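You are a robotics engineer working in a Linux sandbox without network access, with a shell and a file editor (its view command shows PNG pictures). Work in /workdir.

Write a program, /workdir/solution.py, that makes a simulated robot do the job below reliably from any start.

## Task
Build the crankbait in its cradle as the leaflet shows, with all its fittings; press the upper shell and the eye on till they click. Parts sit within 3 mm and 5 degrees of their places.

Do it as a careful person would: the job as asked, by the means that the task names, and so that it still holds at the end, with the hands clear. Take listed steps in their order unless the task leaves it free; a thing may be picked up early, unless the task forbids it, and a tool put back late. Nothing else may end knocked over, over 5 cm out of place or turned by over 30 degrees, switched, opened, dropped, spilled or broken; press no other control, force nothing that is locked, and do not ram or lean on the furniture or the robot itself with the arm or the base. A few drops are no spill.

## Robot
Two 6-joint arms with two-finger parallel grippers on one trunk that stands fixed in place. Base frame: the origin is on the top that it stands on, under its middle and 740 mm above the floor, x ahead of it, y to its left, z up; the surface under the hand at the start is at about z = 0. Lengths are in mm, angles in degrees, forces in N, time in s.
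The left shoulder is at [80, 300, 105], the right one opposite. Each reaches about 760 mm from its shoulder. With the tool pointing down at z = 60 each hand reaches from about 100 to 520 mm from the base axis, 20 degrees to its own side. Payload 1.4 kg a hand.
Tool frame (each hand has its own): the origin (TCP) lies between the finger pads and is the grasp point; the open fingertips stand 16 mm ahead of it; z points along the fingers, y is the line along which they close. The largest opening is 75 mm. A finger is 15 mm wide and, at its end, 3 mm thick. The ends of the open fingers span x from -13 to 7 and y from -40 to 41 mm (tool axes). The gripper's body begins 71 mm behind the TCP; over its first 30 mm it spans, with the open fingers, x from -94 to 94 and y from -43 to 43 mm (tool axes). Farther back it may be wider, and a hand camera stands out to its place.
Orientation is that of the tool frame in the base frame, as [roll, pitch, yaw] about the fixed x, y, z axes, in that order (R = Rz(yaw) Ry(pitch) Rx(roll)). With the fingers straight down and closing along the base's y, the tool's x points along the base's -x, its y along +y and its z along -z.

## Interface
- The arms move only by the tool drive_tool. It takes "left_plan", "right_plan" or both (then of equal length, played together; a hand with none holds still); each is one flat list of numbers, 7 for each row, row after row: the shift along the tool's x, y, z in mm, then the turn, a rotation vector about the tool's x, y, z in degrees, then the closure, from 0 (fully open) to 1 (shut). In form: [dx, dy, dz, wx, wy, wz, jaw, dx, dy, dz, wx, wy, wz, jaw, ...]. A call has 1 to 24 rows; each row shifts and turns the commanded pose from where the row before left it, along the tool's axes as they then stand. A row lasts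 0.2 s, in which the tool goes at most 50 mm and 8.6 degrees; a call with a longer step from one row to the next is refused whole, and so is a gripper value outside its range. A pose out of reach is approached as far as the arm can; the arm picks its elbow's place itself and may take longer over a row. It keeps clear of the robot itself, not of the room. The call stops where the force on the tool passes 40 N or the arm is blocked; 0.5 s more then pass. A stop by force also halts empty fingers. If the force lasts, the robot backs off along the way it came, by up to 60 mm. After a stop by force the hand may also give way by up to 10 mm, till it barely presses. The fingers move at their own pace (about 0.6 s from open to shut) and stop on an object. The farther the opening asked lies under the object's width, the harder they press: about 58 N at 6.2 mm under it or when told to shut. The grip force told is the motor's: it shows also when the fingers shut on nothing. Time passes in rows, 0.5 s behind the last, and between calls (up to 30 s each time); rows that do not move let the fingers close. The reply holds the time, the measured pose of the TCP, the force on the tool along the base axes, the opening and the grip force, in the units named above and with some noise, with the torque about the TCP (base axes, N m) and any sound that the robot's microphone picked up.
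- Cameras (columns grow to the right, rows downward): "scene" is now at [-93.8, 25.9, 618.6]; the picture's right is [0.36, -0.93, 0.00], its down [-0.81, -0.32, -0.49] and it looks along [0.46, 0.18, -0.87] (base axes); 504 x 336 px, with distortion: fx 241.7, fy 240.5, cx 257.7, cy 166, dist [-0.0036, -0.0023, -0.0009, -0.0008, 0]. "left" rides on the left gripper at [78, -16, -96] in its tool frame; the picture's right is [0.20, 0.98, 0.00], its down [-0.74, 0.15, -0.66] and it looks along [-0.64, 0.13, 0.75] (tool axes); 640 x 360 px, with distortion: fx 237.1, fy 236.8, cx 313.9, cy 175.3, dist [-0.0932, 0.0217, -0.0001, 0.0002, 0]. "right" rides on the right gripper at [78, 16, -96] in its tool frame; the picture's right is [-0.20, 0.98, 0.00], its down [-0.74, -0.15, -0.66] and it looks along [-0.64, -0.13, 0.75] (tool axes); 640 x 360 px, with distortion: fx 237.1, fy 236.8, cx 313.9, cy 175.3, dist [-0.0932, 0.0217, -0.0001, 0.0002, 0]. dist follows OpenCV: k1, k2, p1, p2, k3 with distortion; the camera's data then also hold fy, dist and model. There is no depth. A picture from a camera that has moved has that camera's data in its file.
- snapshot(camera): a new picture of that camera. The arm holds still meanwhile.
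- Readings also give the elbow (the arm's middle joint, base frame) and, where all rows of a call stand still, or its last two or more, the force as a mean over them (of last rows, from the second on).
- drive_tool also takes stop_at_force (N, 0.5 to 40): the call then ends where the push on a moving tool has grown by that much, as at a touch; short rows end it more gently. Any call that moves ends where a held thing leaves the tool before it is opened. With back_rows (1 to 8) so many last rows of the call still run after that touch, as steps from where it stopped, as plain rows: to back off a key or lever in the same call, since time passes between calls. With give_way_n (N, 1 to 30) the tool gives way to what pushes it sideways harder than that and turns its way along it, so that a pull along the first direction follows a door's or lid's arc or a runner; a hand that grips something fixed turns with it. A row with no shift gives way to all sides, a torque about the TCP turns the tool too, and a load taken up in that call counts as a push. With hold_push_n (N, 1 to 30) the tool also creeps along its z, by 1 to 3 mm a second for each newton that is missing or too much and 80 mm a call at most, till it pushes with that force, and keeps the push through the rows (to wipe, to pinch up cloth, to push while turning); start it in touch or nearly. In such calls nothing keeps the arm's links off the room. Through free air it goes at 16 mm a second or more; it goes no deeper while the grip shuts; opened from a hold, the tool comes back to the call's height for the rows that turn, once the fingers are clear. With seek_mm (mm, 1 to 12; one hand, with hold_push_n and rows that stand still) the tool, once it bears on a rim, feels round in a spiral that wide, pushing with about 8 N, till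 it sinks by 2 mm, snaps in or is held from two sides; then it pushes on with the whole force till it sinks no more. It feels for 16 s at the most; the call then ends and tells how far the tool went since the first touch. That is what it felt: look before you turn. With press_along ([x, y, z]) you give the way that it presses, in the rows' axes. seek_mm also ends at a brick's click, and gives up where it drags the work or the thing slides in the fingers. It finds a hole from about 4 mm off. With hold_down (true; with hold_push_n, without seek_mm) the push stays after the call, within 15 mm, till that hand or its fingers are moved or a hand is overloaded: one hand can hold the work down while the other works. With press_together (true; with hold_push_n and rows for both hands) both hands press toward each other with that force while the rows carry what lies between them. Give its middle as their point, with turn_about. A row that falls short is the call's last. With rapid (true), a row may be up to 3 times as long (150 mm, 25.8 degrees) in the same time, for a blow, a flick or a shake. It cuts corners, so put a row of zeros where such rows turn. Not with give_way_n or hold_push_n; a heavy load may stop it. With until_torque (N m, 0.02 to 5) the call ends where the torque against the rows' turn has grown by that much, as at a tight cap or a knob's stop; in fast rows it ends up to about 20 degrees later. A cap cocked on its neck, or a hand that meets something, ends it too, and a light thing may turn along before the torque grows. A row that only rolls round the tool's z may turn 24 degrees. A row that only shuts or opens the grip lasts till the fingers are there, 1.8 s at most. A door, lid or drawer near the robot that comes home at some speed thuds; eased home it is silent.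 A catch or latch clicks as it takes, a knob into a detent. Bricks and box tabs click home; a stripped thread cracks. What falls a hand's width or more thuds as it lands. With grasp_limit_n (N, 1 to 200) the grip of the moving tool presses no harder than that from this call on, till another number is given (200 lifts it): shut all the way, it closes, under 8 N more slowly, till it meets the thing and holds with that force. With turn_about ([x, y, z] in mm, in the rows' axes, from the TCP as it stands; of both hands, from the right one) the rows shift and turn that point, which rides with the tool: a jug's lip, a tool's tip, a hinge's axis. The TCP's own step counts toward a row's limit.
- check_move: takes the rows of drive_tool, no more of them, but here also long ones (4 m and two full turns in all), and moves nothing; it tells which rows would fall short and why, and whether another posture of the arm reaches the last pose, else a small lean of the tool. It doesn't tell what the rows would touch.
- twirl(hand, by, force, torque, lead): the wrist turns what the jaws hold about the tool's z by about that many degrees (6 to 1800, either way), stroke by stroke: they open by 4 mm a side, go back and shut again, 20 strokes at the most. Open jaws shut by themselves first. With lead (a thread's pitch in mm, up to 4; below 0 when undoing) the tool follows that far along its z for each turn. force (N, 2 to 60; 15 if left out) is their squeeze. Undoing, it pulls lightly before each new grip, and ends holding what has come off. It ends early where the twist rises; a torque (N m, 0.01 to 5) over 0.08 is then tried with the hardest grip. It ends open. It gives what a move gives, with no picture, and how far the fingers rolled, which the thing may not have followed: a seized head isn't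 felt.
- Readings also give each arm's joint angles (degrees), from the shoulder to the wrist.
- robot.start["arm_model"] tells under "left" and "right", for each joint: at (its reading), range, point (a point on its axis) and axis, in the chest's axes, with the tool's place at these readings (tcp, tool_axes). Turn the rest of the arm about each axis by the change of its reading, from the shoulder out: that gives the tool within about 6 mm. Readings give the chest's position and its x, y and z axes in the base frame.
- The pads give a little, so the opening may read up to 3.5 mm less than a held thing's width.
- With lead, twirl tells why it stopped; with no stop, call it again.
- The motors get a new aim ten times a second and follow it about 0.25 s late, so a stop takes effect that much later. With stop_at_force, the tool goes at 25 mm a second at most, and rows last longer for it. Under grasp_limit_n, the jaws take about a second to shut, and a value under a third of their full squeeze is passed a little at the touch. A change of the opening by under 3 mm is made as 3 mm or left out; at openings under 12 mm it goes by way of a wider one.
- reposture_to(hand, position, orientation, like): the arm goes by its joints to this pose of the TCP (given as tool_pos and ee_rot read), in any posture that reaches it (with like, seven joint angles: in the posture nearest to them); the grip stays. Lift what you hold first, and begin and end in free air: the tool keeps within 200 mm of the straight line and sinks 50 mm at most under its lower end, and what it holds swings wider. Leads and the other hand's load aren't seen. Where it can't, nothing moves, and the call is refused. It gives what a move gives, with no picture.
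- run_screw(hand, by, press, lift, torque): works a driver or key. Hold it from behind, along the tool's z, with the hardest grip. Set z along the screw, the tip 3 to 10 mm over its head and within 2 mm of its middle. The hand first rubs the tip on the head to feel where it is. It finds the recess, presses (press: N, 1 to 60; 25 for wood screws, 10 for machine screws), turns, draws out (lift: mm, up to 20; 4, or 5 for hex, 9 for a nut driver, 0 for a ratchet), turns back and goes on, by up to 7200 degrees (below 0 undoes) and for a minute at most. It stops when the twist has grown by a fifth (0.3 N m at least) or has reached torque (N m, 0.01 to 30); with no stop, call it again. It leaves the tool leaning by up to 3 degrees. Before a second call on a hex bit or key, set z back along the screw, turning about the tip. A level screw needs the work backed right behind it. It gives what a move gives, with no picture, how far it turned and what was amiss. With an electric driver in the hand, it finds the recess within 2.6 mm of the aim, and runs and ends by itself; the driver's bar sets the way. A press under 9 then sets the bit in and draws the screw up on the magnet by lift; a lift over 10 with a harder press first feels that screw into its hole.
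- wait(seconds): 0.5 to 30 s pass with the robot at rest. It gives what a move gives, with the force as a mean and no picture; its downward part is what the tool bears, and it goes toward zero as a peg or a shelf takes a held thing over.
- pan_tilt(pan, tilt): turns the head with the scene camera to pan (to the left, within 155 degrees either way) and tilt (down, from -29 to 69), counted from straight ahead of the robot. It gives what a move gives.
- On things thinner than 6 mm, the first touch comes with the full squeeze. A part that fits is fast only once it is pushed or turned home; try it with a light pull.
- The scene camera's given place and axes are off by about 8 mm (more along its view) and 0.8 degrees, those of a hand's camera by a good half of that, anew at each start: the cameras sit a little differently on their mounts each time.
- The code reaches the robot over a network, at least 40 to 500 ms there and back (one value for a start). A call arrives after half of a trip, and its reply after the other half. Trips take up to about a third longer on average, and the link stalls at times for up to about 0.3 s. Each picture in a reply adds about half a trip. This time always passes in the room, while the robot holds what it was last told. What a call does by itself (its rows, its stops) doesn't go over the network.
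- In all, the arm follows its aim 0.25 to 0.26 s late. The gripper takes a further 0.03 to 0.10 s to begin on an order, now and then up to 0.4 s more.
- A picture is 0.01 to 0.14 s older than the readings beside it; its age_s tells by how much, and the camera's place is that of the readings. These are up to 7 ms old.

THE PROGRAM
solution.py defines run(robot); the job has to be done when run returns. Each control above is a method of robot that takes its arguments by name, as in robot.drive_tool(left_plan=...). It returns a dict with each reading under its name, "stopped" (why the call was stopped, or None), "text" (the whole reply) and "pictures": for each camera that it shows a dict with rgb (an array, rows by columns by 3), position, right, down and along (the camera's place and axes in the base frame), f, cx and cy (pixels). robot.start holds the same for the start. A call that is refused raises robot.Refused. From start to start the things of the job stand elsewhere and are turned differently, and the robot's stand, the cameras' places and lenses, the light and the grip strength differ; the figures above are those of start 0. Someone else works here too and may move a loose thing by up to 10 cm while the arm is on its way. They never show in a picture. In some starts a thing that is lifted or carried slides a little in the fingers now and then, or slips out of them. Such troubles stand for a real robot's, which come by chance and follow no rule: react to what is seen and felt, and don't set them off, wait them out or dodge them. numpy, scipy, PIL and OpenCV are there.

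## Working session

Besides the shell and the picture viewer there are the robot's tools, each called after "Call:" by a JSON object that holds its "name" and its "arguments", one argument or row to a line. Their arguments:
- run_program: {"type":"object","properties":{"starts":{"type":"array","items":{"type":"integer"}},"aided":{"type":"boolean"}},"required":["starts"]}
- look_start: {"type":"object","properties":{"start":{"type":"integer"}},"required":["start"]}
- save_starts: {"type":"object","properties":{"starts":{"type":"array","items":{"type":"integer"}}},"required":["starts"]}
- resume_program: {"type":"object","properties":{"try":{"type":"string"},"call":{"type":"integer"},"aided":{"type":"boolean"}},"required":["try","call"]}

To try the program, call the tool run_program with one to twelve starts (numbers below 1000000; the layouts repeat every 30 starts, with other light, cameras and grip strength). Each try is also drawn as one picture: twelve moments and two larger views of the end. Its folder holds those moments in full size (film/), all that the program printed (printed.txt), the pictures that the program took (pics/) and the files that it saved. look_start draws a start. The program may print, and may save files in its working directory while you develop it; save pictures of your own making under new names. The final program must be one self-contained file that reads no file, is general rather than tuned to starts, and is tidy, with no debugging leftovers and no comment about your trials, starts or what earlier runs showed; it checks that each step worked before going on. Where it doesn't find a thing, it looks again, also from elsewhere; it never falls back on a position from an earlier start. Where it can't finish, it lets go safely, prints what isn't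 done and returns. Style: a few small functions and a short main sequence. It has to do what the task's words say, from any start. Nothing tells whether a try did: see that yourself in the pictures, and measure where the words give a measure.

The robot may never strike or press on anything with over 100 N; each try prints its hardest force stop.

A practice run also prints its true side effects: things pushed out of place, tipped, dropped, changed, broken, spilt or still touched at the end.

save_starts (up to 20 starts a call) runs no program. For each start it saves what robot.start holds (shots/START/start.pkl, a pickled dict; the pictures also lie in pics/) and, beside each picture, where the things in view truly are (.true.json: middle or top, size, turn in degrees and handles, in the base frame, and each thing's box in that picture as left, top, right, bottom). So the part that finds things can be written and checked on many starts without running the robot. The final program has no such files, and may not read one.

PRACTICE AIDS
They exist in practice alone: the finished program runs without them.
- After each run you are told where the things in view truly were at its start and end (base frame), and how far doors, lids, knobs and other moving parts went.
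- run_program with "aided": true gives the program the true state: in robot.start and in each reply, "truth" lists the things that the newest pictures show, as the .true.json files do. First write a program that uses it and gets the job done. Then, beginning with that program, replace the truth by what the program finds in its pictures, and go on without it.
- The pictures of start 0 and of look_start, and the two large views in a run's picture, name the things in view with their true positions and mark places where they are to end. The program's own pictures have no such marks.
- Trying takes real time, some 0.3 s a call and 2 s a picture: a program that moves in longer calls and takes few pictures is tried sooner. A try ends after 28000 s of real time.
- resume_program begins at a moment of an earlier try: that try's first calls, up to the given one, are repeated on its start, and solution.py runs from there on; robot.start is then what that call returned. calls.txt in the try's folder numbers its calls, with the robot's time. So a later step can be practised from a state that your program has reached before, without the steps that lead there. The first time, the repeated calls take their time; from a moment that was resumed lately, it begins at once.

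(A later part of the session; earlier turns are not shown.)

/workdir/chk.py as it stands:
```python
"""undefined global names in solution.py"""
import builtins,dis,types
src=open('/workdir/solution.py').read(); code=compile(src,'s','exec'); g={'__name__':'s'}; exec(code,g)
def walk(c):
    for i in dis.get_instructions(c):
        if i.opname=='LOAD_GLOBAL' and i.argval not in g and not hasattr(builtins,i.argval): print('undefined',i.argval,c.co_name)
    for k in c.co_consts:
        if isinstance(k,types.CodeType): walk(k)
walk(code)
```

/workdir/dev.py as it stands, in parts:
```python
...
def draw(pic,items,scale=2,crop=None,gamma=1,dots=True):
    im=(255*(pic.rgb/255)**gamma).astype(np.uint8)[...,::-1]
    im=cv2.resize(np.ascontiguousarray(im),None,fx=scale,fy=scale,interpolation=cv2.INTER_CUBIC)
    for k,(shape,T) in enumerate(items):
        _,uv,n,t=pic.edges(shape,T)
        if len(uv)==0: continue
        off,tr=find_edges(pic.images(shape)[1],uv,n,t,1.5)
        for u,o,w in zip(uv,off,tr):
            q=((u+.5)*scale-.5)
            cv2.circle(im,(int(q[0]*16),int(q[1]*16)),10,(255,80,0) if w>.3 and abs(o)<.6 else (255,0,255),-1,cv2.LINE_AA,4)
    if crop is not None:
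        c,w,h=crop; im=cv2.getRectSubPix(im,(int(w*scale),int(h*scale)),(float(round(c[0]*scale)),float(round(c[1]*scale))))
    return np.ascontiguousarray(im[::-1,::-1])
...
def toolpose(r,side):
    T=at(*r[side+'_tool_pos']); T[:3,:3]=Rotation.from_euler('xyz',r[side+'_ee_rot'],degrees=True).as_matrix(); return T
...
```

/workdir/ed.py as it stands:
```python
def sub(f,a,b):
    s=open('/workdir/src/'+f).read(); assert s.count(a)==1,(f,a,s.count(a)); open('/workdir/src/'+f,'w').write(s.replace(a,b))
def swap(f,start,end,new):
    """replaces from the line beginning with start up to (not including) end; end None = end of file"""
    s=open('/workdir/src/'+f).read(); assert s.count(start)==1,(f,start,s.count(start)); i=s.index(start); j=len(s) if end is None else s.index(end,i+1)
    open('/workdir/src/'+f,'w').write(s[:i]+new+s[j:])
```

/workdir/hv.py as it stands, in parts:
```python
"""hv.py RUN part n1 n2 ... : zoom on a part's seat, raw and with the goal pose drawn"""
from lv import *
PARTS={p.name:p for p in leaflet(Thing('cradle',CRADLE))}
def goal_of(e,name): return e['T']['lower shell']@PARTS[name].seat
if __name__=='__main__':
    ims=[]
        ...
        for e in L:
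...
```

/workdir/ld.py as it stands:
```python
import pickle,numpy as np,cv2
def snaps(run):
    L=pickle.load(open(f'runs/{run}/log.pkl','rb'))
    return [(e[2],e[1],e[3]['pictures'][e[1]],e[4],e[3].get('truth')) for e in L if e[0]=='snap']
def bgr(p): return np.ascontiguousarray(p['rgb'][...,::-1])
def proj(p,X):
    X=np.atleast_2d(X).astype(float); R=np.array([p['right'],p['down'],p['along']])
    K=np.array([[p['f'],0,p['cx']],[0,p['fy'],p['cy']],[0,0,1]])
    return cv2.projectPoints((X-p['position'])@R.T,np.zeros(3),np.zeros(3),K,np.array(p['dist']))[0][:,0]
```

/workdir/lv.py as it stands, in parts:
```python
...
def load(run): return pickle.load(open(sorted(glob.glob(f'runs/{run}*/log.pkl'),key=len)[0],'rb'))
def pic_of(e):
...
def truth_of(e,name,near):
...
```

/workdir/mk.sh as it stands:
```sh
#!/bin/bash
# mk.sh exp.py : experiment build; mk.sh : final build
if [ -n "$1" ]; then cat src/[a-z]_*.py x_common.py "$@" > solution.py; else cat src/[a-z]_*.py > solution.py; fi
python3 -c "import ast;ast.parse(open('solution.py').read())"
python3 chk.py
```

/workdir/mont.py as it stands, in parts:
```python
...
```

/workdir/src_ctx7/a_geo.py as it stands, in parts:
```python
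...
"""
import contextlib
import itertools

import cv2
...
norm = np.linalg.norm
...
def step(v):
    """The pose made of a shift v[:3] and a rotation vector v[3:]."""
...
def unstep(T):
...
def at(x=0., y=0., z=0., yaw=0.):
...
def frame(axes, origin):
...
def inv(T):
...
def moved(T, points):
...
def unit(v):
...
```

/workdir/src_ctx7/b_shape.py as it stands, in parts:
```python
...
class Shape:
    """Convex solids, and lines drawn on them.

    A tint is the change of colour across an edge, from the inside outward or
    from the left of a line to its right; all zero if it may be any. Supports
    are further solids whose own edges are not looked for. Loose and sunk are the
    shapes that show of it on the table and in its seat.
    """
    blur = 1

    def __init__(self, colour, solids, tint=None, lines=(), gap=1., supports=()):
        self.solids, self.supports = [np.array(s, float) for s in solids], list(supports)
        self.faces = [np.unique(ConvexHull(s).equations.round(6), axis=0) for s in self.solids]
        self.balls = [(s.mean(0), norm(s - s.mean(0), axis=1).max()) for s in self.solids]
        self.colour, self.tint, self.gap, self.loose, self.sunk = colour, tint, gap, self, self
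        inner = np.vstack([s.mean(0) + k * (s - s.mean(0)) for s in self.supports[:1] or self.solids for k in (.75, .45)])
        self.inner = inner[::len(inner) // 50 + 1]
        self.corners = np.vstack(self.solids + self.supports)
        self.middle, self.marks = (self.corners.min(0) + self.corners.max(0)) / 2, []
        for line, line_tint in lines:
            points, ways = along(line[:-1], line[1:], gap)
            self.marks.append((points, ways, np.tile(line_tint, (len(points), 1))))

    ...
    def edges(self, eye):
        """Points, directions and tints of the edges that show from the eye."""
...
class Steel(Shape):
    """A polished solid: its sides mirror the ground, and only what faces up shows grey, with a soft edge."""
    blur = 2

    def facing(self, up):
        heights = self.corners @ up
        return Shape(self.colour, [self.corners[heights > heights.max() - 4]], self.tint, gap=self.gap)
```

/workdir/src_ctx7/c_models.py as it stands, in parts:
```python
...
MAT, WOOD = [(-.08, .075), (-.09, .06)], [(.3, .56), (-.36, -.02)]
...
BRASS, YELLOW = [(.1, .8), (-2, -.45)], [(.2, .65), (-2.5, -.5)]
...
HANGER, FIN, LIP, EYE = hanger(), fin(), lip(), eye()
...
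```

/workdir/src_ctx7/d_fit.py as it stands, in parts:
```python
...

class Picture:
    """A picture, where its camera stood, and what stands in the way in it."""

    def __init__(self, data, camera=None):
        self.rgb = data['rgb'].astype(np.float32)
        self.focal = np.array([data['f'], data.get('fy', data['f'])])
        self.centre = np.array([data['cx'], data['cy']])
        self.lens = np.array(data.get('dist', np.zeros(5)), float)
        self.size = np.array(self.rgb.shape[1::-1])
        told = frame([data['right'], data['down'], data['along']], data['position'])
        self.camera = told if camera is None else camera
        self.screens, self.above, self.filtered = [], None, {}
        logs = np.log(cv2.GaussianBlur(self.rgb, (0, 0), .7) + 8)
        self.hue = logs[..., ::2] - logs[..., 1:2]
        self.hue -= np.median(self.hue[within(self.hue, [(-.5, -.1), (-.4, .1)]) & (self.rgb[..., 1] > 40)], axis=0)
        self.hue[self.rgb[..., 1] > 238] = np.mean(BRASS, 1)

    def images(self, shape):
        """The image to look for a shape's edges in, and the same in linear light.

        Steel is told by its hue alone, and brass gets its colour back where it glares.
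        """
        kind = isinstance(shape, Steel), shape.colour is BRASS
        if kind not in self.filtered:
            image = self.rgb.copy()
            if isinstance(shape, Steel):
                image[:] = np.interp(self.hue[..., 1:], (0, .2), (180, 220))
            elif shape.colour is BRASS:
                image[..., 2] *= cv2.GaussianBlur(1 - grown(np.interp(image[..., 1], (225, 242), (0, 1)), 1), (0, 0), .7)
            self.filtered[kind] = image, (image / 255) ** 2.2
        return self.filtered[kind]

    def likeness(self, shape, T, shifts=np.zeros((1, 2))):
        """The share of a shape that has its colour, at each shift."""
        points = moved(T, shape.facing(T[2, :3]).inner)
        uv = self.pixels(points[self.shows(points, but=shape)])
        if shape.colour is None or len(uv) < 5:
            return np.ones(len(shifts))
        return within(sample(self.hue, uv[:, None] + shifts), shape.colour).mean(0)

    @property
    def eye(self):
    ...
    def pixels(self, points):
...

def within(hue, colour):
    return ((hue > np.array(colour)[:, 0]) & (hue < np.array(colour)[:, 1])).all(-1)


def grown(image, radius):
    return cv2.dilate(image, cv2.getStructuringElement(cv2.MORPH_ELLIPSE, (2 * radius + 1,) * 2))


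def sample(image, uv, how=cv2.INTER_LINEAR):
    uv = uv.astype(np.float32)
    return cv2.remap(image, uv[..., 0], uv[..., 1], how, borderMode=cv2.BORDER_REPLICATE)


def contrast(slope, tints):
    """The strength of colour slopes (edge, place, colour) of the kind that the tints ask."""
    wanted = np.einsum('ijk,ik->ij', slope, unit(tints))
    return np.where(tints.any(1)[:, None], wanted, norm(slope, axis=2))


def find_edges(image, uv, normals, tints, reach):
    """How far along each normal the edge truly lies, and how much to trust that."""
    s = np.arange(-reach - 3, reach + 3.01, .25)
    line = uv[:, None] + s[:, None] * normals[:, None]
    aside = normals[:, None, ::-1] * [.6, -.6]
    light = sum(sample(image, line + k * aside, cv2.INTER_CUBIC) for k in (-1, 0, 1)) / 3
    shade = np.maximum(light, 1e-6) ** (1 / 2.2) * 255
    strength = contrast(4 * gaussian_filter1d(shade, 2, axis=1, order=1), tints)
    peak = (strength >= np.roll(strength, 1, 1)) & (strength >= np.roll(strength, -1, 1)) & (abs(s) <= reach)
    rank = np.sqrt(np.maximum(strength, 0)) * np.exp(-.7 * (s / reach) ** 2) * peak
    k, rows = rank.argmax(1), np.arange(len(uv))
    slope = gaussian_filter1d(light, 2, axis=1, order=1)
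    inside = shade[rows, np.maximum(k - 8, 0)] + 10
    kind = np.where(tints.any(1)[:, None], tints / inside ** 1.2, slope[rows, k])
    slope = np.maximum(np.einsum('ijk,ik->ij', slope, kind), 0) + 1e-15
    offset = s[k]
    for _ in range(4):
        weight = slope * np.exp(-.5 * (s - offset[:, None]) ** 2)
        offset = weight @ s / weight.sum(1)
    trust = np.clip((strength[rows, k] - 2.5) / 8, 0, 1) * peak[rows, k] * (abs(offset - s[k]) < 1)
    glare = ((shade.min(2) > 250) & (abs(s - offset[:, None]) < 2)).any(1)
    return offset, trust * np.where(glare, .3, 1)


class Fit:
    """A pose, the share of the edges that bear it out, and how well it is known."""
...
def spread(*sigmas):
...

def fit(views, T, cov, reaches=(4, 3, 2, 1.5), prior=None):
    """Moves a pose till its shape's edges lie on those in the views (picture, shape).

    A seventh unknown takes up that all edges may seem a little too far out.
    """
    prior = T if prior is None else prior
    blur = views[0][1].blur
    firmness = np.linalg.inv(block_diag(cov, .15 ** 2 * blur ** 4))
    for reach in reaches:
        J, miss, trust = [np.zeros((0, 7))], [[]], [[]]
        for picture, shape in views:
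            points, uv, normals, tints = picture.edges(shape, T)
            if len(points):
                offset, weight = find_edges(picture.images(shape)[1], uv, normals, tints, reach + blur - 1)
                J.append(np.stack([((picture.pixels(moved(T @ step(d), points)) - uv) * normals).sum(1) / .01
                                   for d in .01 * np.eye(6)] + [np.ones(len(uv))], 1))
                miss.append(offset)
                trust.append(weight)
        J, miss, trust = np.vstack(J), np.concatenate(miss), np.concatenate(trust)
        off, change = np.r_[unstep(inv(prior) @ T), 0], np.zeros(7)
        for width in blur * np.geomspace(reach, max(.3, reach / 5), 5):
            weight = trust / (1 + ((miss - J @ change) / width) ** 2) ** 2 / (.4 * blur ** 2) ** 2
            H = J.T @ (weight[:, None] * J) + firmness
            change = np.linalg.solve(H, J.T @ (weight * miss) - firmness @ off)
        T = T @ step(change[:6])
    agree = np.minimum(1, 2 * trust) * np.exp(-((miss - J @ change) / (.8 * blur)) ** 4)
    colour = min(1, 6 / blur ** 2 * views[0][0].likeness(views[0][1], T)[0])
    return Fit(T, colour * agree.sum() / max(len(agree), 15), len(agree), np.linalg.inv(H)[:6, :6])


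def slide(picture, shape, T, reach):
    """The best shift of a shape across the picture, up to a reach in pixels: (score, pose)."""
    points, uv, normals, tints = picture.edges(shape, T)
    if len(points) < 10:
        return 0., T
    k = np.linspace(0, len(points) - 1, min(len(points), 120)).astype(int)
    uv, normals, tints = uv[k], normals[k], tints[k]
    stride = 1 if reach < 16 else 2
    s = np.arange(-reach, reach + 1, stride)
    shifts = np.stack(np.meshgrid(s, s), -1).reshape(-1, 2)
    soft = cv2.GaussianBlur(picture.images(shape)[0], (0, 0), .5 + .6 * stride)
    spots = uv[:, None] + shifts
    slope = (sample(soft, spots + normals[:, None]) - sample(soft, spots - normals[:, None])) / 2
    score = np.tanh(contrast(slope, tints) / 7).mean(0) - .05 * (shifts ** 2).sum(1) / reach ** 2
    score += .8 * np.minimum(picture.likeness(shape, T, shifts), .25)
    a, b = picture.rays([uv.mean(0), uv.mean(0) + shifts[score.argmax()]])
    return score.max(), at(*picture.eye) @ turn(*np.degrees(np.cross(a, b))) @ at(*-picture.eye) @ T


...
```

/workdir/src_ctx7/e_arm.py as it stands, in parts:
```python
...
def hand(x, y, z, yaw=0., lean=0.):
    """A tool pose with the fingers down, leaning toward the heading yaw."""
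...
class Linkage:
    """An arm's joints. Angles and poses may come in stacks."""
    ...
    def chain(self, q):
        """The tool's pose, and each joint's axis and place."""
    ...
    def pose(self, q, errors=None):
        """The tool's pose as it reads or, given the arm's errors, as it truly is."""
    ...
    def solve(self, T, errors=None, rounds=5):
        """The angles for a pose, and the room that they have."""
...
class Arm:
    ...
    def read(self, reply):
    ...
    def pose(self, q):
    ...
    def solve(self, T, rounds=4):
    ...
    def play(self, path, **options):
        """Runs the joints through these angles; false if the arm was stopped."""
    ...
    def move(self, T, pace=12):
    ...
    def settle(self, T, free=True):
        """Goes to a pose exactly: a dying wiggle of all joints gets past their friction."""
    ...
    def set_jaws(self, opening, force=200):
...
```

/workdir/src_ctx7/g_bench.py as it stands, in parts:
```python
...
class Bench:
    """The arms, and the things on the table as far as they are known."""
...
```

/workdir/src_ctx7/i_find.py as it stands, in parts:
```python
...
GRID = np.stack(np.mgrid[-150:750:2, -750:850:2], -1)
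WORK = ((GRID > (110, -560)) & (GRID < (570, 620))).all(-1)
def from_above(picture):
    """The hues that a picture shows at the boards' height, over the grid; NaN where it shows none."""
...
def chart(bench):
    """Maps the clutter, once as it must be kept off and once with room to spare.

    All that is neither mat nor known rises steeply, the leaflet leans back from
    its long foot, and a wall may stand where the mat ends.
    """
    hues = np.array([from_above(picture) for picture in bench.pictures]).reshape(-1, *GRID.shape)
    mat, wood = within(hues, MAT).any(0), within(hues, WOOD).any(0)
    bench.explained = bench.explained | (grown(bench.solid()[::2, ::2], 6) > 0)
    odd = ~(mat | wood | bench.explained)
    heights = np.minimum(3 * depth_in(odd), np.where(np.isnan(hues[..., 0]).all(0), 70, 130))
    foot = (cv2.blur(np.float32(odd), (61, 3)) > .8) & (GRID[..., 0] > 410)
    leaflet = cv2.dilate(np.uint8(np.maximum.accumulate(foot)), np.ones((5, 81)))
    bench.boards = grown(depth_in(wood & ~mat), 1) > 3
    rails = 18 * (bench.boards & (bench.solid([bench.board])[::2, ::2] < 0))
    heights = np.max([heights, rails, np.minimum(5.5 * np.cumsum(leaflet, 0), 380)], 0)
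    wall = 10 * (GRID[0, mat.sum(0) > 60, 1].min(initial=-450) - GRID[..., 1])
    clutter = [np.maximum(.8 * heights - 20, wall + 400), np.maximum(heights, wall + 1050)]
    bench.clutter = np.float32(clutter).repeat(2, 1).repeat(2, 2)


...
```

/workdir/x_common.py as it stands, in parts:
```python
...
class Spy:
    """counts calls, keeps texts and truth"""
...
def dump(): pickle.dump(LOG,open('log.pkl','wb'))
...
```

View /workdir/v/a.png

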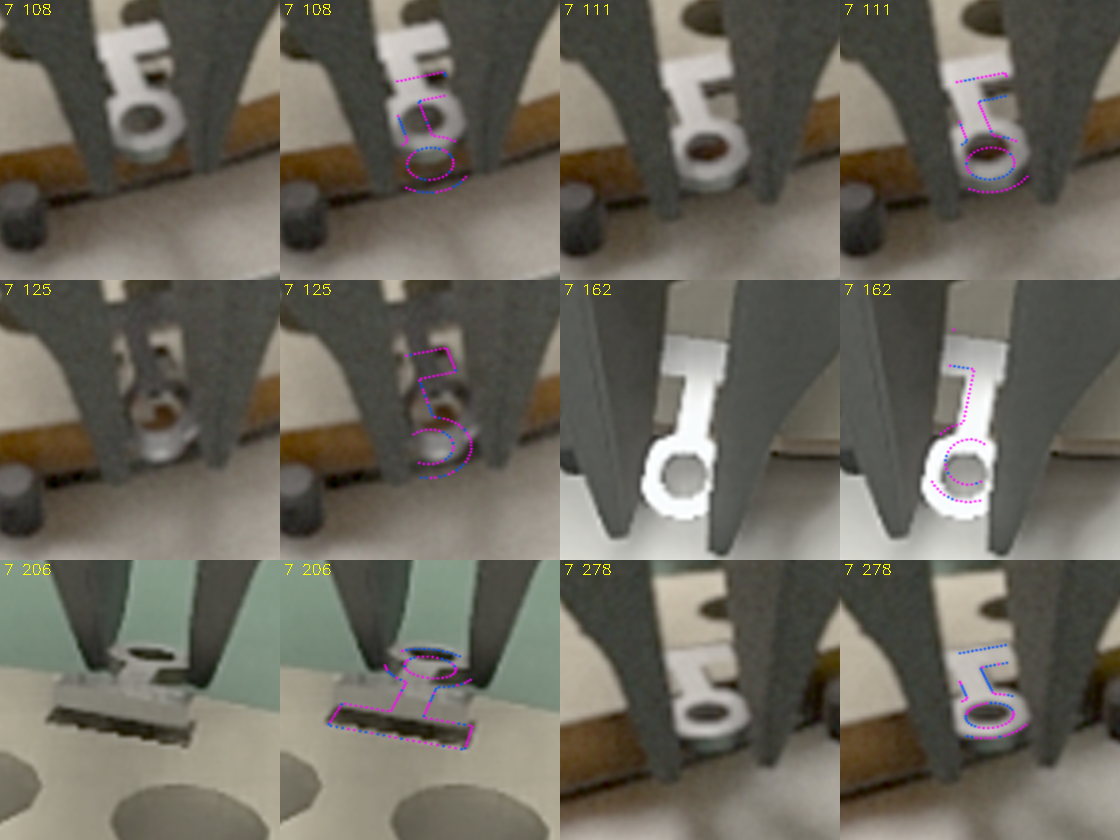

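```bash
cd /workdir; cat > e1.py <<'E'
from ed import *
sub('a_geo.py','import contextlib\n','import contextlib\nimport functools\n')
swap('d_fit.py','class Picture:','    def likeness','''class Picture:
    """A picture, where its camera stood, and what stands in the way in it."""

    def __init__(self, data, camera=None):
        self.rgb = data['rgb']
        self.focal = np.array([data['f'], data.get('fy', data['f'])])
        self.centre = np.array([data['cx'], data['cy']])
        self.lens = np.array(data.get('dist', np.zeros(5)), float)
        self.size = np.array(self.rgb.shape[1::-1])
        told = frame([data['right'], data['down'], data['along']], data['position'])
        self.camera = told if camera is None else camera
        self.screens, self.above = [], None
        red, green, blue = cv2.split(np.log(cv2.GaussianBlur(np.float32(self.rgb), (0, 0), .7) + 8))
        self.hue = cv2.merge([red - green, blue - green])
        mat = within(self.hue, [(-.5, -.1), (-.4, .1)]) & (self.rgb[..., 1] > 40)
        self.hue -= np.median(self.hue[::3, ::3][mat[::3, ::3]], axis=0)
        self.hue[self.rgb[..., 1] > 238] = np.mean(BRASS, 1)

    @functools.lru_cache(4)
    def image(self, kind, soft=0):
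        """The image to look for edges in: softened by so much, or else in linear light.

        Steel is told by its hue alone, and brass gets its colour back where it glares.
        """
        image = np.float32(self.rgb)
        if kind == 'steel':
            image[:] = np.interp(self.hue[..., 1:], (0, .2), (180, 220))
        elif kind == 'brass':
            glare = grown(np.interp(image[..., 1], (225, 242), (0, 1)), 1)
            image[..., 2] *= cv2.GaussianBlur(1 - glare, (0, 0), .7)
        return cv2.GaussianBlur(image, (0, 0), soft) if soft else cv2.pow(image / 255, 2.2)

''')
swap('d_fit.py','def within(','def grown','''def within(hue, colour):
    return cv2.inRange(hue, *np.transpose(colour)) > 0


''')
swap('d_fit.py','def contrast(','def find_edges','''def contrast(slope, tints):
    """The strength of colour slopes (edge, place, colour) of the kind that the tints ask."""
    strength, free = (slope @ np.float32(unit(tints))[..., None])[..., 0], ~tints.any(1)
    strength[free] = np.sqrt(slope[free] ** 2 @ np.ones(3, np.float32))
    return strength


''')
swap('d_fit.py','def fit(views','def slide','''def fit(views, T, cov, reaches=(4, 3, 2, 1.5), prior=None):
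    """Moves a pose till its shape's edges lie on those in the views (picture, shape).

    One more unknown for each view takes up that all edges may seem a little too far out.
    """
    prior = T if prior is None else prior
    blur, bleeds = views[0][1].blur, np.eye(len(views))
    firmness = np.linalg.inv(block_diag(cov, views[0][1].bleed ** 2 * bleeds))
    for reach in reaches:
        J, miss, trust = [np.zeros((0, len(firmness)))], [[]], [[]]
        for (picture, shape), bleed in zip(views, bleeds):
            points, uv, normals, tints = picture.edges(shape, T)
            if len(points):
                offset, weight = find_edges(picture.image(shape.kind), uv, normals, tints, reach + blur - 1)
                nudged = picture.pixels(moved(T, points[:, None] + .01 * np.eye(3)))
                pull = np.einsum('ijk,ik->ij', nudged - uv[:, None], normals) / .01
                J.append(np.c_[pull, np.radians(np.cross(points, pull)), np.tile(bleed, (len(uv), 1))])
                miss.append(offset)
                trust.append(weight)
        J, miss, trust = np.vstack(J), np.concatenate(miss), np.concatenate(trust)
        off, change = np.r_[unstep(inv(prior) @ T), 0 * bleeds[0]], np.zeros(len(firmness))
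        for width in blur * np.geomspace(reach, max(.3, reach / 5), 5):
            weight = trust / (1 + ((miss - J @ change) / width) ** 2) ** 2 / (.4 * blur ** 2) ** 2
            H = J.T @ (weight[:, None] * J) + firmness
            change = np.linalg.solve(H, J.T @ (weight * miss) - firmness @ off)
        T = T @ step(change[:6])
    agree = np.minimum(1, 2 * trust) * np.exp(-((miss - J @ change) / (.8 * blur)) ** 4)
    colour = min(1, 6 / blur ** 2 * max(picture.likeness(shape, T)[0] for picture, shape in views))
    return Fit(T, colour * agree.sum() / max(len(agree), 15), len(agree), np.linalg.inv(H)[:6, :6])


''')
sub('d_fit.py',"    soft = cv2.GaussianBlur(picture.images(shape)[0], (0, 0), .5 + .6 * stride)\n    spots = uv[:, None] + shifts\n    slope = (sample(soft, spots + normals[:, None]) - sample(soft, spots - normals[:, None])) / 2\n",
 "    soft = picture.image(shape.kind, .5 + .6 * stride)\n    outer, inner = (sample(soft, np.float32(uv + side * normals)[:, None] + np.float32(shifts)) for side in (1, -1))\n")
sub('d_fit.py','np.tanh(contrast(slope, tints) / 7)','np.tanh(contrast(outer - inner, tints) / 14)')
sub('d_fit.py',"    uv = uv.astype(np.float32)\n    return cv2.remap(image, uv[..., 0], uv[..., 1], how, borderMode=cv2.BORDER_REPLICATE)","    return cv2.remap(image, np.ascontiguousarray(uv, np.float32), None, how, borderMode=cv2.BORDER_REPLICATE)")
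sub('b_shape.py','    blur = 1\n','    blur, bleed = 1, .15\n')
sub('b_shape.py','    blur = 2\n','    blur, bleed = 2, .6\n')
sub('b_shape.py',"        inner = np.vstack(","        self.kind = 'steel' if self.blur > 1 else 'brass' if colour is BRASS else 'plain'\n        inner = np.vstack(")
sub('i_find.py','''    hues = np.array([from_above(picture) for picture in bench.pictures]).reshape(-1, *GRID.shape)
    mat, wood = within(hues, MAT).any(0), within(hues, WOOD).any(0)
''','''    mat, wood, shown = np.zeros((3, *WORK.shape), bool)
    for hue in map(from_above, bench.pictures):
        mat, wood, shown = mat | within(hue, MAT), wood | within(hue, WOOD), shown | np.isfinite(hue[..., 0])
''')
sub('i_find.py','np.where(np.isnan(hues[..., 0]).all(0), 70, 130)','np.where(shown, 130, 70)')
s=open('dev.py').read().replace('pic.images(shape)[1]','pic.image(shape.kind)'); open('dev.py','w').write(s)
E
python3 e1.py; python3 rp.py 019_start0 147 | head -60
```

```text
21 rss 256 cpu 7
41 rss 275 cpu 16
61 rss 324 cpu 22
80 rss 345 cpu 51
101 rss 351 cpu 58
no hand can move the hanger 1; trying again
no hand can move the hanger 1; trying again
at 113 wanted drive_tool
rss 374
        1    0.000   66.779 <string>:60(run)
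        1    0.004   43.401 i_find.py:236(take_stock)
        6    0.000   22.121 /workdir/rp.py:22(install)
        2    0.000   22.121 <string>:30(install)
        4    0.000   22.072 <string>:17(advance)
      115    0.006   21.540 d_fit.py:203(locate)
        8    0.002   20.932 i_find.py:131(spot)
       28    0.167   16.251 h_plan.py:134(view)
      199    0.527   16.209 d_fit.py:154(fit)
       21    0.006   15.374 i_find.py:118(match)
      334    0.975   12.739 h_plan.py:31(effort)
       12    1.690   12.261 i_find.py:76(clues)
        3    0.001   11.299 j_skills.py:181(place)
        4    0.002   10.928 i_find.py:213(landmark)
     1462    0.183    9.275 d_fit.py:81(edges)
       42    0.002    8.955 g_bench.py:85(look)
       18    0.100    8.584 i_find.py:52(survey)
        1    0.002    8.571 i_find.py:227(find_cradle)
        5    0.004    8.418 h_plan.py:61(route)
       14    0.014    7.604 h_plan.py:67(table)
       62    0.005    7.369 g_bench.py:69(sight)
     1297    0.118    6.914 e_arm.py:118(solve)
      200    6.696    6.696 {filter2D}
50860/42403    0.000    6.500 {built-in method builtins.sorted}
      993    1.430    6.520 d_fit.py:109(find_edges)
        2    0.000    6.273 i_find.py:186(find)
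      530    0.006    6.157 d_fit.py:205(<genexpr>)
      415    0.203    6.151 d_fit.py:185(slide)
      686    3.781    6.078 h_plan.py:24(sunk)
       97    1.125    5.778 g_bench.py:48(ground)
        2    0.000    5.774 i_find.py:155(examine)
      542    0.004    5.623 e_arm.py:161(solve)
     1462    0.492    5.151 b_shape.py:78(edges)
      182    0.030    4.907 g_bench.py:39(solid)
     3986    0.392    4.885 e_arm.py:96(pose)
   219109    4.575    4.575 {method 'reduce' of 'numpy.ufunc' objects}
     1776    3.131    4.501 g_bench.py:13(heap)
        2    0.000    4.448 j_skills.py:72(pick)
```

```bash
cd /workdir; cat > q3.py <<'E'
from dev import *
X=[];Y=[]
for s in (0,7,13,17,21):
    L=pickle.load(open(f'runs/019_start{s}/log.pkl','rb')); st=pickle.load(open(f'shots/{s}/start.pkl','rb')); last=None; x=[];y=[]
    K={side:Linkage(st['arm_model'][side],st['chest position']) for side in('left','right')}
    for e in L:
        if e['kind']=='drive_tool':
            last=e
            if 'hold_push_n' in e['kw']: break
        if e['kind']=='look' and last:
            side=e['side']; r=last['r']
            if side+'_plan' not in last['kw']: continue
            q=K[side].solve(toolpose(r,side))[0]; T,ax,pt=K[side].chain(q); F=np.array(r[side+'_contact_force']); M=np.array(r[side+'_moment'])
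            tau=np.cross(ax,T[:3,3]-pt)@F/1000+ax@M; x.append(q-e['aim']); y.append(tau)
    x=np.array(x);y=np.array(y); print(s,len(x),'k Nm/deg',np.array([np.polyfit(x[:,j],y[:,j],1)[0] for j in range(6)]),'corr',np.array([np.corrcoef(x[:,j],y[:,j])[0,1] for j in range(6)]),'sd',x.std(0))
for s in (7,17,21):
    L=pickle.load(open(f'runs/019_start{s}/log.pkl','rb'))
    for e in L:
        if e['kind']=='drive_tool' and 'hold_push_n' in e['kw'] and 'upper' in e['tag']:
            side='left' if 'left_plan' in e['kw'] else 'right'; r=e['r']; print(s,e['n'],e['kw']['hold_push_n'],e['kw'].get('seek_mm'),r[side+'_tool_pos'],r[side+'_contact_force'],r[side+'_joint angles'],r['clock'],str(r['stopped'])[:80])
E
python3 q3.py | head -40; sed -i "s/for e in L:\n        if e\['kind'\]=='look' and int/&/" iv.py; python3 iv.py 7 417 520 | cut -c1-140 | head -24;  python3 iv.py 21 480 520 | cut -c1-140 | tail -9
```

```text
0 199 k Nm/deg [ 0.33 -0.2   0.83 -0.06  0.05  0.06] corr [ 0.25 -0.3   0.59 -0.06  0.21  0.22] sd [0.21 0.48 0.46 0.41 0.42 0.34]
7 111 k Nm/deg [ 0.18 -0.05  0.21 -0.04  0.08  0.1 ] corr [ 0.15 -0.08  0.23 -0.04  0.29  0.36] sd [0.22 0.59 0.82 0.6  0.41 0.34]
13 201 k Nm/deg [ 0.09 -0.14  0.72 -0.07  0.05  0.06] corr [ 0.1  -0.26  0.54 -0.07  0.21  0.3 ] sd [0.34 0.57 0.56 0.56 0.52 0.51]
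17 39 k Nm/deg [ 0.09 -0.13  0.86  0.22  0.04 -0.  ] corr [ 0.23 -0.38  0.59  0.37  0.22 -0.03] sd [0.79 0.97 0.55 0.93 0.89 0.69]
21 197 k Nm/deg [ 0.1  -0.07  0.33 -0.04  0.05  0.01] corr [ 0.17 -0.15  0.37 -0.07  0.21  0.04] sd [0.43 0.67 0.8  0.92 0.44 0.6 ]
7 458 10 None [263.5, 196.5, 60.0] [2.2, -0.9, 11.1] [35.1, 5.7, 0.0, 115.1, 66.0, 91.3, -40.4] 1580.2 None
7 459 20 None [263.7, 196.7, 59.5] [0.3, -2.6, 20.1] [35.3, 5.0, 0.0, 115.8, 65.1, 91.7, -40.1] 1583.6 None
7 460 30 None [262.2, 197.6, 57.3] [-2.0, -4.0, 30.0] [35.7, 4.9, 0.0, 116.5, 64.7, 92.4, -39.7] 1586.9 None
7 470 10 None [229.4, 193.9, 59.7] [1.1, 0.5, 12.4] [40.2, -1.2, 0.0, 121.9, 64.5, 91.1, -34.8] 1614.0 None
7 471 20 None [229.5, 193.1, 59.1] [3.2, -1.0, 21.5] [40.4, -1.1, 0.0, 122.0, 64.3, 91.1, -34.7] 1617.3 None
7 472 30 None [227.5, 194.2, 56.6] [3.6, -1.3, 30.1] [40.6, -0.9, 0.0, 122.5, 64.0, 91.3, -34.5] 1620.7 None
7 482 10 None [292.9, 183.6, 55.5] [-2.6, -0.1, 11.9] [29.7, 15.3, 0.0, 104.7, 69.8, 84.3, -44.6] 1649.8 None
7 483 20 None [292.8, 183.7, 55.0] [-2.8, -1.7, 20.9] [29.7, 15.3, 0.0, 104.7, 69.7, 84.3, -44.6] 1653.2 None
7 484 30 None [292.3, 183.7, 54.3] [-1.1, -1.4, 29.7] [29.7, 14.8, 0.0, 105.5, 69.0, 84.4, -44.5] 1656.5 None
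418 view<examine l F-0 c s0.91 belief [ 64.9 147.3  -8.6] rot [-8. -8. 80.] | true [ 63. 150.  -7.] y81 t10
420 view<examine l F-1 cl s0.97 belief [ 66.4 149.4  -9.3] rot [-8. -6. 80.] | true [ 63. 150.  -7.] y81 t10
424 refit<pick l F0  s0.95 belief [ 65.7 148.9  -7.9] rot [-8. -7. 80.] | true [ 63. 150.  -7.] y81 t10
426 refit<pick l F0  s0.95 belief [ 67.5 151.1  -7.7] rot [-9. -8. 80.] | true [ 63. 150.  -7.] y81 t10
431 pick<advance l F1   belief [ 67.3 150.3  -7.5] rot [-9. -8. 80.] | true [ 63. 150.  -7.] y81 t10
433 track<pick l F-1  s0.94 belief [ 67.4 150.3  29.2] rot [-10.  -8.  80.] | true [ 63. 150.  29.] y81 t11
435 track<insert l F-1 c s0.89 belief [ 1.4  3.4 35.5] rot [ 0. -1.  1.] | true [-2.  3. 36.] y2 t2
438 track<watch l F-1 c s0.91 belief [ 1.1  0.4 14.8] rot [-0. -0.  0.] | true [-2.  0. 15.] y1 t1
440 track<watch l F-1 c s0.90 belief [ 0.2 -0.5 15.1] rot [-0. -0.  0.] | true [-3. -2. 16.] y0 t1
443 track<watch l F0 c s0.94 belief [0.3 0.1 6.2] rot [-0. -0. -0.] | true [-3. -1.  7.] y0 t1
445 track<watch l F4 c s0.93 belief [-0.3  0.5  5.6] rot [-0.  0.  0.] | true [-3.  0.  6.] y1 t1
449 view<examine l F1 c s0.94 belief [0. 0. 0.] rot [0. 0. 0.] | true [-3. -1.  6.] y1 t2
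451 view<examine l F-1 c s0.91 belief [-0.6 -0.5  4.5] rot [2. 1. 1.] | true [-3. -1.  6.] y1 t2
454 press<<genexpr> l F0 cl  belief [ 0.5 -0.1  4.6] rot [2. 1. 1.] | true [-3. -1.  6.] y1 t2
456 press<<genexpr> l F-0 cl  belief [ 0.5 -0.1  4.6] rot [2. 1. 1.] | true [-3. -1.  6.] y1 t2
464 press<<genexpr> l F4 cl  belief [ 0.5 -0.1  4.6] rot [2. 1. 1.] | true [-33.  -4.   5.] y2 t4
468 press<<genexpr> l F18 cl  belief [ 0.5 -0.1  4.6] rot [2. 1. 1.] | true [-33.  -4.   5.] y3 t3
476 press<<genexpr> l F1 cl  belief [ 0.5 -0.1  4.6] rot [2. 1. 1.] | true [-52. -16.   4.] y9 t7
480 press<<genexpr> l F8 cl  belief [ 0.5 -0.1  4.6] rot [2. 1. 1.] | true [-43. -17.   2.] y12 t1
487 view<examine l F1 cb s0.43 belief [ 0.5 -0.1  4.6] rot [2. 1. 1.] | true [-28. -18.   2.] y7 t1
489 view<examine l F1 cb s0.35 belief [ 0.5 -0.1  4.6] rot [2. 1. 1.] | true [-28. -18.   2.] y7 t1
491 view<examine l F0 cb s0.30 belief [ 0. -0.  0.] rot [ 0.  0. -0.] | true [-28. -18.   2.] y7 t1
493 view<examine l F-1 cbl s0.91 belief [-29.6 -17.1   0.6] rot [1. 1. 6.] | true [-28. -18.   2.] y7 t1
496 refit<pick l F1 cbl s0.93 belief [-29.1 -18.    0.2] rot [0. 1. 7.] | true [-28. -18.   2.] y7 t1
498 track<watch l F-0 cb s0.87 belief [ 0.9 -0.  14. ] rot [0. 0. 0.] | true [ 0. -0. 15.] y2 t1
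500 track<watch l F-0 cb s0.87 belief [ 0.8 -0.6 14.5] rot [ 0. -0.  0.] | true [ 0. -1. 15.] y2 t1
503 track<watch l F-1 cb s0.87 belief [1.6 0.2 5.6] rot [-0. -0.  0.] | true [ 1. -0.  6.] y2 t1
505 track<watch l F2 cb s0.88 belief [ 1.1 -0.3  1.8] rot [-0. -0. -0.] | true [ 1. -0.  2.] y1 t1
509 view<examine l F-1 c s0.95 belief [ 0. -0.  0.] rot [0. 0. 0.] | true [ 1. -0.  2.] y1 t1
511 view<examine l F-1 b s0.92 belief [ 0.7 -0.1  0.7] rot [-3. -0.  0.] | true [ 1. -0.  2.] y1 t1
514 refit<pick l F-1 cb s0.94 belief [2.  0.5 0.2] rot [-1. -1.  0.] | true [ 1. -0.  2.] y1 t1
516 refit<pick l F-1 cb s0.94 belief [ 1.2 -0.1  1.3] rot [-1. -0.  0.] | true [ 1. -0.  2.] y1 t1
519 pick<advance l F0 cb  belief [ 1.2 -0.2  1.4] rot [-1.  0. -0.] | true [ 1. -0.  2.] y1 t1
```

```bash
cd /workdir; cat > x7.py <<'E'
def run(robot):
    robot=Spy(robot); bench=Bench(robot)
    try:
        arm=bench.arms[0]; arm.set_jaws(0,30)
        def tau():
            r=robot.last; T,ax,pt=arm.links.chain(arm.q); return np.cross(ax,T[:3,3]-pt)@np.array(r['left_contact_force'])/1000+ax@np.array(r['left_moment'])
        X=[];Y=[]
        P=lambda z,dx=0,dy=0,lean=0: hand(230+dx,-60+dy+200,z,-40,lean)
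        arm.settle(P(120)); arm.settle(P(60))
        for dz,dx,dy in [(16,0,0),(6,0,0),(-4,0,0),(-4,8,0),(-4,-8,0),(-4,0,8),(-4,0,-8),(-10,0,0),(16,0,0)]:
            arm.settle(P(dz,dx,dy),free=False); X.append(arm.q-arm.aim); Y.append(tau()); print(robot.last['left_tool_pos'],robot.last['left_contact_force'],X[-1],Y[-1])
        X=np.array(X);Y=np.array(Y); print('k',np.array([np.polyfit(X[:,j],Y[:,j],1)[0] for j in range(6)])*57.3,np.array([np.corrcoef(X[:,j],Y[:,j])[0,1] for j in range(6)]))
        arm.settle(P(40)); print('free',arm.q-arm.aim)
        arm.play([arm.aim+arm.trim]*10,hold_push_n=20,press_along=(-arm.T[2,:3]).tolist()); print(robot.last['left_tool_pos'],robot.last['left_contact_force'])
        arm.move(at(z=60)@arm.T); print(robot.last['left_tool_pos'],arm.q-arm.aim)
        T=arm.links.pose(arm.q); q=arm.q; t=robot.last['clock']
        r=robot.reposture_to(hand='left',position=robot.last['left_tool_pos'],orientation=robot.last['left_ee_rot'],like=robot.last['left_joint angles']); print(r['text'][:200],r['clock']-t,r['left_tool_pos']); arm.read(r); arm.aim=q
        arm.settle(P(40),free=False); print('after',arm.q-arm.aim)
    finally: dump()
E
./mk.sh x7.py
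```

```text
(no output)
```

Call:
{"name": "run_program", "arguments": {
  "starts": [9],
  "aided": true
}}

```text
start 9: the program ran to its end; ended at 60 s after 18 calls; force stops 0; side effects: none; picture: runs/020_start9/film.png
truly, at the start (base frame, mm): lure cradle middle [290.0, 66.0, 11.0], turned -57.0 degrees; lower lure shell middle [236.0, 297.0, 10.0], turned 113.0 degrees; ballast weight middle [475.0, -212.0, 10.0], turned -122.0 degrees; rattle capsule middle [398.0, -287.0, 10.0], turned 119.0 degrees; hook hanger middle [228.0, -161.0, 23.0], turned -73.0 degrees; ballast weight middle [470.0, -274.0, 10.0], turned -154.0 degrees; rattle capsule middle [336.0, -194.0, 22.0], turned 28.0 degrees; hook hanger middle [243.0, -208.0, 23.0], turned -73.0 degrees; diving lip middle [298.0, -155.0, 26.0], turned -73.0 degrees; tail fin middle [264.0, -272.0, 23.0], turned -73.0 degrees; upper lure shell middle [427.0, 348.0, 25.0], turned -88.0 degrees; lure eye middle [330.0, -246.0, 22.0], turned -73.0 degrees; lure shell board middle [377.0, 345.0, 9.0], turned -87.0 degrees; lure fittings board middle [307.0, -206.0, 11.0], turned -73.0 degrees; blue t-shirt middle [354.0, 587.0, 30.0], its own corners (two of the hem, then the upper outer ends) [[388.0, 700.0, 3.0], [296.0, 592.0, 2.0], [311.0, 578.0, 14.0], [429.0, 626.0, 1.0]], the middle of its top edge [325.0, 524.0, 5.0], 19% lying open; leaflet middle [606.0, 44.0, 133.0], turned -90.0 degrees
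truly, at the end (base frame, mm): lure cradle middle [290.0, 66.0, 11.0], turned -57.0 degrees; lower lure shell middle [236.0, 297.0, 10.0], turned 113.0 degrees; ballast weight middle [475.0, -212.0, 10.0], turned -122.0 degrees; rattle capsule middle [398.0, -287.0, 10.0], turned 119.0 degrees; hook hanger middle [228.0, -161.0, 23.0], turned -73.0 degrees; ballast weight middle [470.0, -274.0, 10.0], turned -154.0 degrees; rattle capsule middle [336.0, -194.0, 22.0], turned 28.0 degrees; hook hanger middle [243.0, -208.0, 23.0], turned -73.0 degrees; diving lip middle [298.0, -155.0, 26.0], turned -73.0 degrees; tail fin middle [264.0, -272.0, 23.0], turned -73.0 degrees; upper lure shell middle [427.0, 348.0, 25.0], turned -88.0 degrees; lure eye middle [330.0, -246.0, 22.0], turned -73.0 degrees; lure fittings board middle [307.0, -206.0, 11.0], turned -73.0 degrees; lure shell board middle [377.0, 345.0, 9.0], turned -87.0 degrees; leaflet middle [606.0, 44.0, 133.0], turned -90.0 degrees
[229.0, 140.5, 26.4] [-1.7, 1.1, 7.9] [ 0.09 -1.16 -1.19  2.43 -0.01 -0.07] [ 0.15 -1.49 -0.77  0.85 -0.07 -0.05]
[228.7, 140.3, 26.0] [-1.3, 0.8, 16.6] [-0.02 -2.4  -2.27  4.54 -0.2   0.22] [ 0.02 -3.36 -2.57  1.12 -0.08  0.06]
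[228.7, 140.3, 25.6] [-1.0, 0.8, 25.1] [ 0.   -3.71 -3.3   6.68 -0.19  0.14] [ 0.   -5.09 -4.17  1.49 -0.09  0.03]
[229.9, 140.8, 25.9] [-0.6, -0.3, 25.7] [ 0.16 -3.51 -3.21  7.75 -1.35  0.3 ] [ 0.18 -5.33 -4.5   1.4  -0.28  0.03]
[227.1, 139.7, 25.5] [0.3, 1.8, 25.8] [-0.26 -3.78 -3.5   5.8   0.69 -0.32] [-0.35 -5.31 -4.59  1.26  0.24 -0.08]
[229.4, 141.7, 25.5] [-1.6, 0.2, 25.4] [ 0.06 -3.6  -3.62  5.95 -1.57  0.4 ] [ 0.22 -5.22 -4.39  1.34 -0.32  0.07]
[228.2, 138.7, 26.1] [0.1, 1.1, 24.8] [-0.18 -3.59 -3.24  7.67  0.94 -0.14] [-0.21 -5.11 -4.21  1.44  0.1  -0.05]
[227.9, 140.4, 23.9] [-0.6, 0.4, 29.1] [ 0.3  -3.93 -4.07  8.18 -0.02 -0.16] [ 0.03 -6.02 -5.08  1.53 -0.11  0.01]
[228.6, 140.2, 26.3] [-1.4, 2.4, 8.3] [ 0.15 -1.27 -1.07  2.31 -0.11 -0.11] [-0.22 -1.5  -0.6   1.05  0.12  0.  ]
k [39.67 89.06 89.86  5.61 11.29 10.69] [0.61 0.99 0.99 0.94 0.89 0.88]
free [ 0.01  0.11 -0.04  0.02  0.29 -0.05]
[231.3, 138.9, 25.9] [0.9, -0.4, 20.8]
[230.5, 139.7, 62.1] [ 0.11  1.51  4.16 -5.    0.22 -0.15]
clock: 56.8
left_tool_pos: [230.8, 139.7, 62.0]
left_ee_rot: [179.9, 0.3, 139.9]
left_contact_force: [-0.4, 0.4, -0.2]
left_moment: [0.02, 0.0, -0.04]
left_opening: 0.0
left_grasp_force: 31.8
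left_joi 1.0 [230.8, 139.7, 62.0]
after [-0.03  0.21 -0.05  0.09  0.04 -0.09]
```

```bash
cd /workdir
cat > q4.py <<'E'
from iv import *
import iv
HANGER.bleed=float(sys.argv[1]); out=[]
for s in (0,5,2,7,13,17,21):
    L=[e for e in load(f'019_start{s}') if e['kind']=='look']
    for a,b in zip(L,L[1:]):
        if not all('examine' in e['where'] for e in(a,b)) or a['tag']!=b['tag'] or 'lower shell' not in b['T'] or a['tag'] in('lower shell',''): continue
        P=PARTS[a['tag']]; G=goal_of(b,a['tag']); c=[x for x in b['truth'] if x['name']=='lure cradle']; t=truth_of(b,a['tag'],G[:3,3])
        if not c or not t: continue
        C=at(*c[0]['centre'][:2],0,c[0]['yaw'])@at(-12,0,24); d=moved(inv(C),t['centre'])-moved(P.seat,P.whole.middle)
        if norm(d)>8: continue
        V=[]
        for e in(a,b):
            e['T'][e['tag']]=goal_of(e,e['tag']); V.append((pic_of(e),P.whole))
        f=fit(V,G,spread(1,1,2,4,4,3)); D=inv(G)@f.T; ang=np.degrees(np.arccos(unit(V[0][0].eye-G[:3,3])@unit(V[1][0].eye-G[:3,3])))
        out.append((a['tag'][:6],t['tilt']>2 or abs(d[2])>1.3,'%2d %3d true %s t%2d | mid %s head z%.1f rot %s s%.2f a%d'%(s,b['n'],d.round(0)+0,t['tilt'],(moved(D,P.whole.middle)-P.whole.middle).round(1),D[2,3],unstep(D)[3:].round(0)+0,f.score,ang)))
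np.set_printoptions(precision=1)
for o in sorted(out,key=lambda o:o[:2]): print(o[0],o[2])
E
python3 q4.py .5 > v/o.txt; wc -l v/o.txt; grep -v " t4[0-9]" v/o.txt | sed 's/  */ /g' | head -90
```

```text
71 v/o.txt
fin 17 510 true [ 0. -1. 0.] t 0 | mid [-0.4 -0.6 -0.7] head z-0.7 rot [0. 0. 0.] s0.86 a35
fin 21 458 true [0. 1. 0.] t 0 | mid [ 0.1 0.1 -0.3] head z0.1 rot [1. 1. 0.] s0.81 a36
hanger 0 151 true [0. 0. 0.] t 0 | mid [ 0.5 -0.4 0.4] head z0.4 rot [0. 1. 0.] s0.71 a34
hanger 0 188 true [1. 2. 0.] t 0 | mid [0.5 0.3 1.1] head z1.8 rot [4. 1. 0.] s0.76 a34
hanger 0 221 true [0. 0. 0.] t 0 | mid [ 0.1 0.2 -0.2] head z-0.2 rot [ 0. -2. -1.] s0.61 a35
hanger 0 267 true [0. 1. 0.] t 0 | mid [0.5 0.2 1.3] head z2.1 rot [ 4. -3. -1.] s0.68 a34
hanger 0 353 true [0. 1. 0.] t 0 | mid [0.4 0.2 0. ] head z-0.6 rot [-3. -2. -1.] s0.60 a34
hanger 0 383 true [0. 0. 0.] t 0 | mid [-0.4 0.6 1. ] head z1.9 rot [ 5. -1. -1.] s0.74 a34
hanger 0 410 true [0. 2. 0.] t 0 | mid [-0.1 0.4 0.7] head z0.8 rot [ 0. -5. 0.] s0.74 a34
hanger 0 442 true [0. 2. 0.] t 0 | mid [0.3 0.6 0.8] head z0.9 rot [ 1. -1. -1.] s0.81 a34
hanger 7 185 true [-1. 0. 0.] t 0 | mid [-0.6 0.5 0.6] head z0.5 rot [0. 0. 0.] s0.76 a34
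hanger 7 284 true [-1. 1. 0.] t 0 | mid [-0.7 -0.3 0.1] head z-0.2 rot [-2. 1. -1.] s0.73 a38
hanger 13 191 true [ 0. -2. 0.] t 0 | mid [-0.2 -0.3 0.6] head z1.4 rot [ 4. -3. 0.] s0.67 a34
hanger 13 193 true [ 0. -2. 0.] t 0 | mid [ 0.1 -0.5 -0.1] head z0.4 rot [ 3. -2. -1.] s0.64 a34
hanger 13 232 true [1. 1. 0.] t 0 | mid [0.2 0.3 1.1] head z1.8 rot [ 4. -2. -3.] s0.70 a34
hanger 21 157 true [ 0. -1. 0.] t 0 | mid [ 0.6 -0.3 0.2] head z0.2 rot [ 0. -2. -2.] s0.90 a34
hanger 21 159 true [ 0. -1. 0.] t 0 | mid [ 0.6 -0.2 0.2] head z0.1 rot [-1. -1. -2.] s0.84 a31
hanger 0 244 true [-1. -2. 5.] t24 | mid [-0.8 -0.2 2.1] head z3.1 rot [ 5. -6. -1.] s0.61 a34
hanger 7 168 true [-1. 0. 3.] t18 | mid [-0.1 0.5 2.9] head z3.2 rot [ 2. 10. -2.] s0.82 a34
lip 0 471 true [-3. -1. 0.] t 0 | mid [ 2.4 0.7 -0.2] head z-0.5 rot [ 1. -1. 2.] s0.74 a32
lip 0 481 true [-3. -1. 0.] t 0 | mid [2.2 0.2 0. ] head z0.2 rot [0. 0. 2.] s0.76 a32
lip 0 493 true [-3. -1. 0.] t 0 | mid [ 2.5 -0.2 -0.4] head z-0.9 rot [-1. -1. 2.] s0.81 a35
lip 17 452 true [-3. 0. 0.] t 0 | mid [ 2.5 0.1 -0.6] head z-0.7 rot [1. 0. 1.] s0.91 a35
lip 17 481 true [0. 0. 0.] t 0 | mid [ 0.4 0.1 -0.3] head z-0.3 rot [ 1. 0. -1.] s0.92 a33
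upper 7 451 true [-3. -1. 6.] t 2 | mid [-0.3 -0.5 5.6] head z5.6 rot [3. 1. 1.] s0.87 a34
upper 21 511 true [1. 0. 2.] t 1 | mid [ 0.9 -0. 1.7] head z1.7 rot [-1. 0. 0.] s0.84 a34
```

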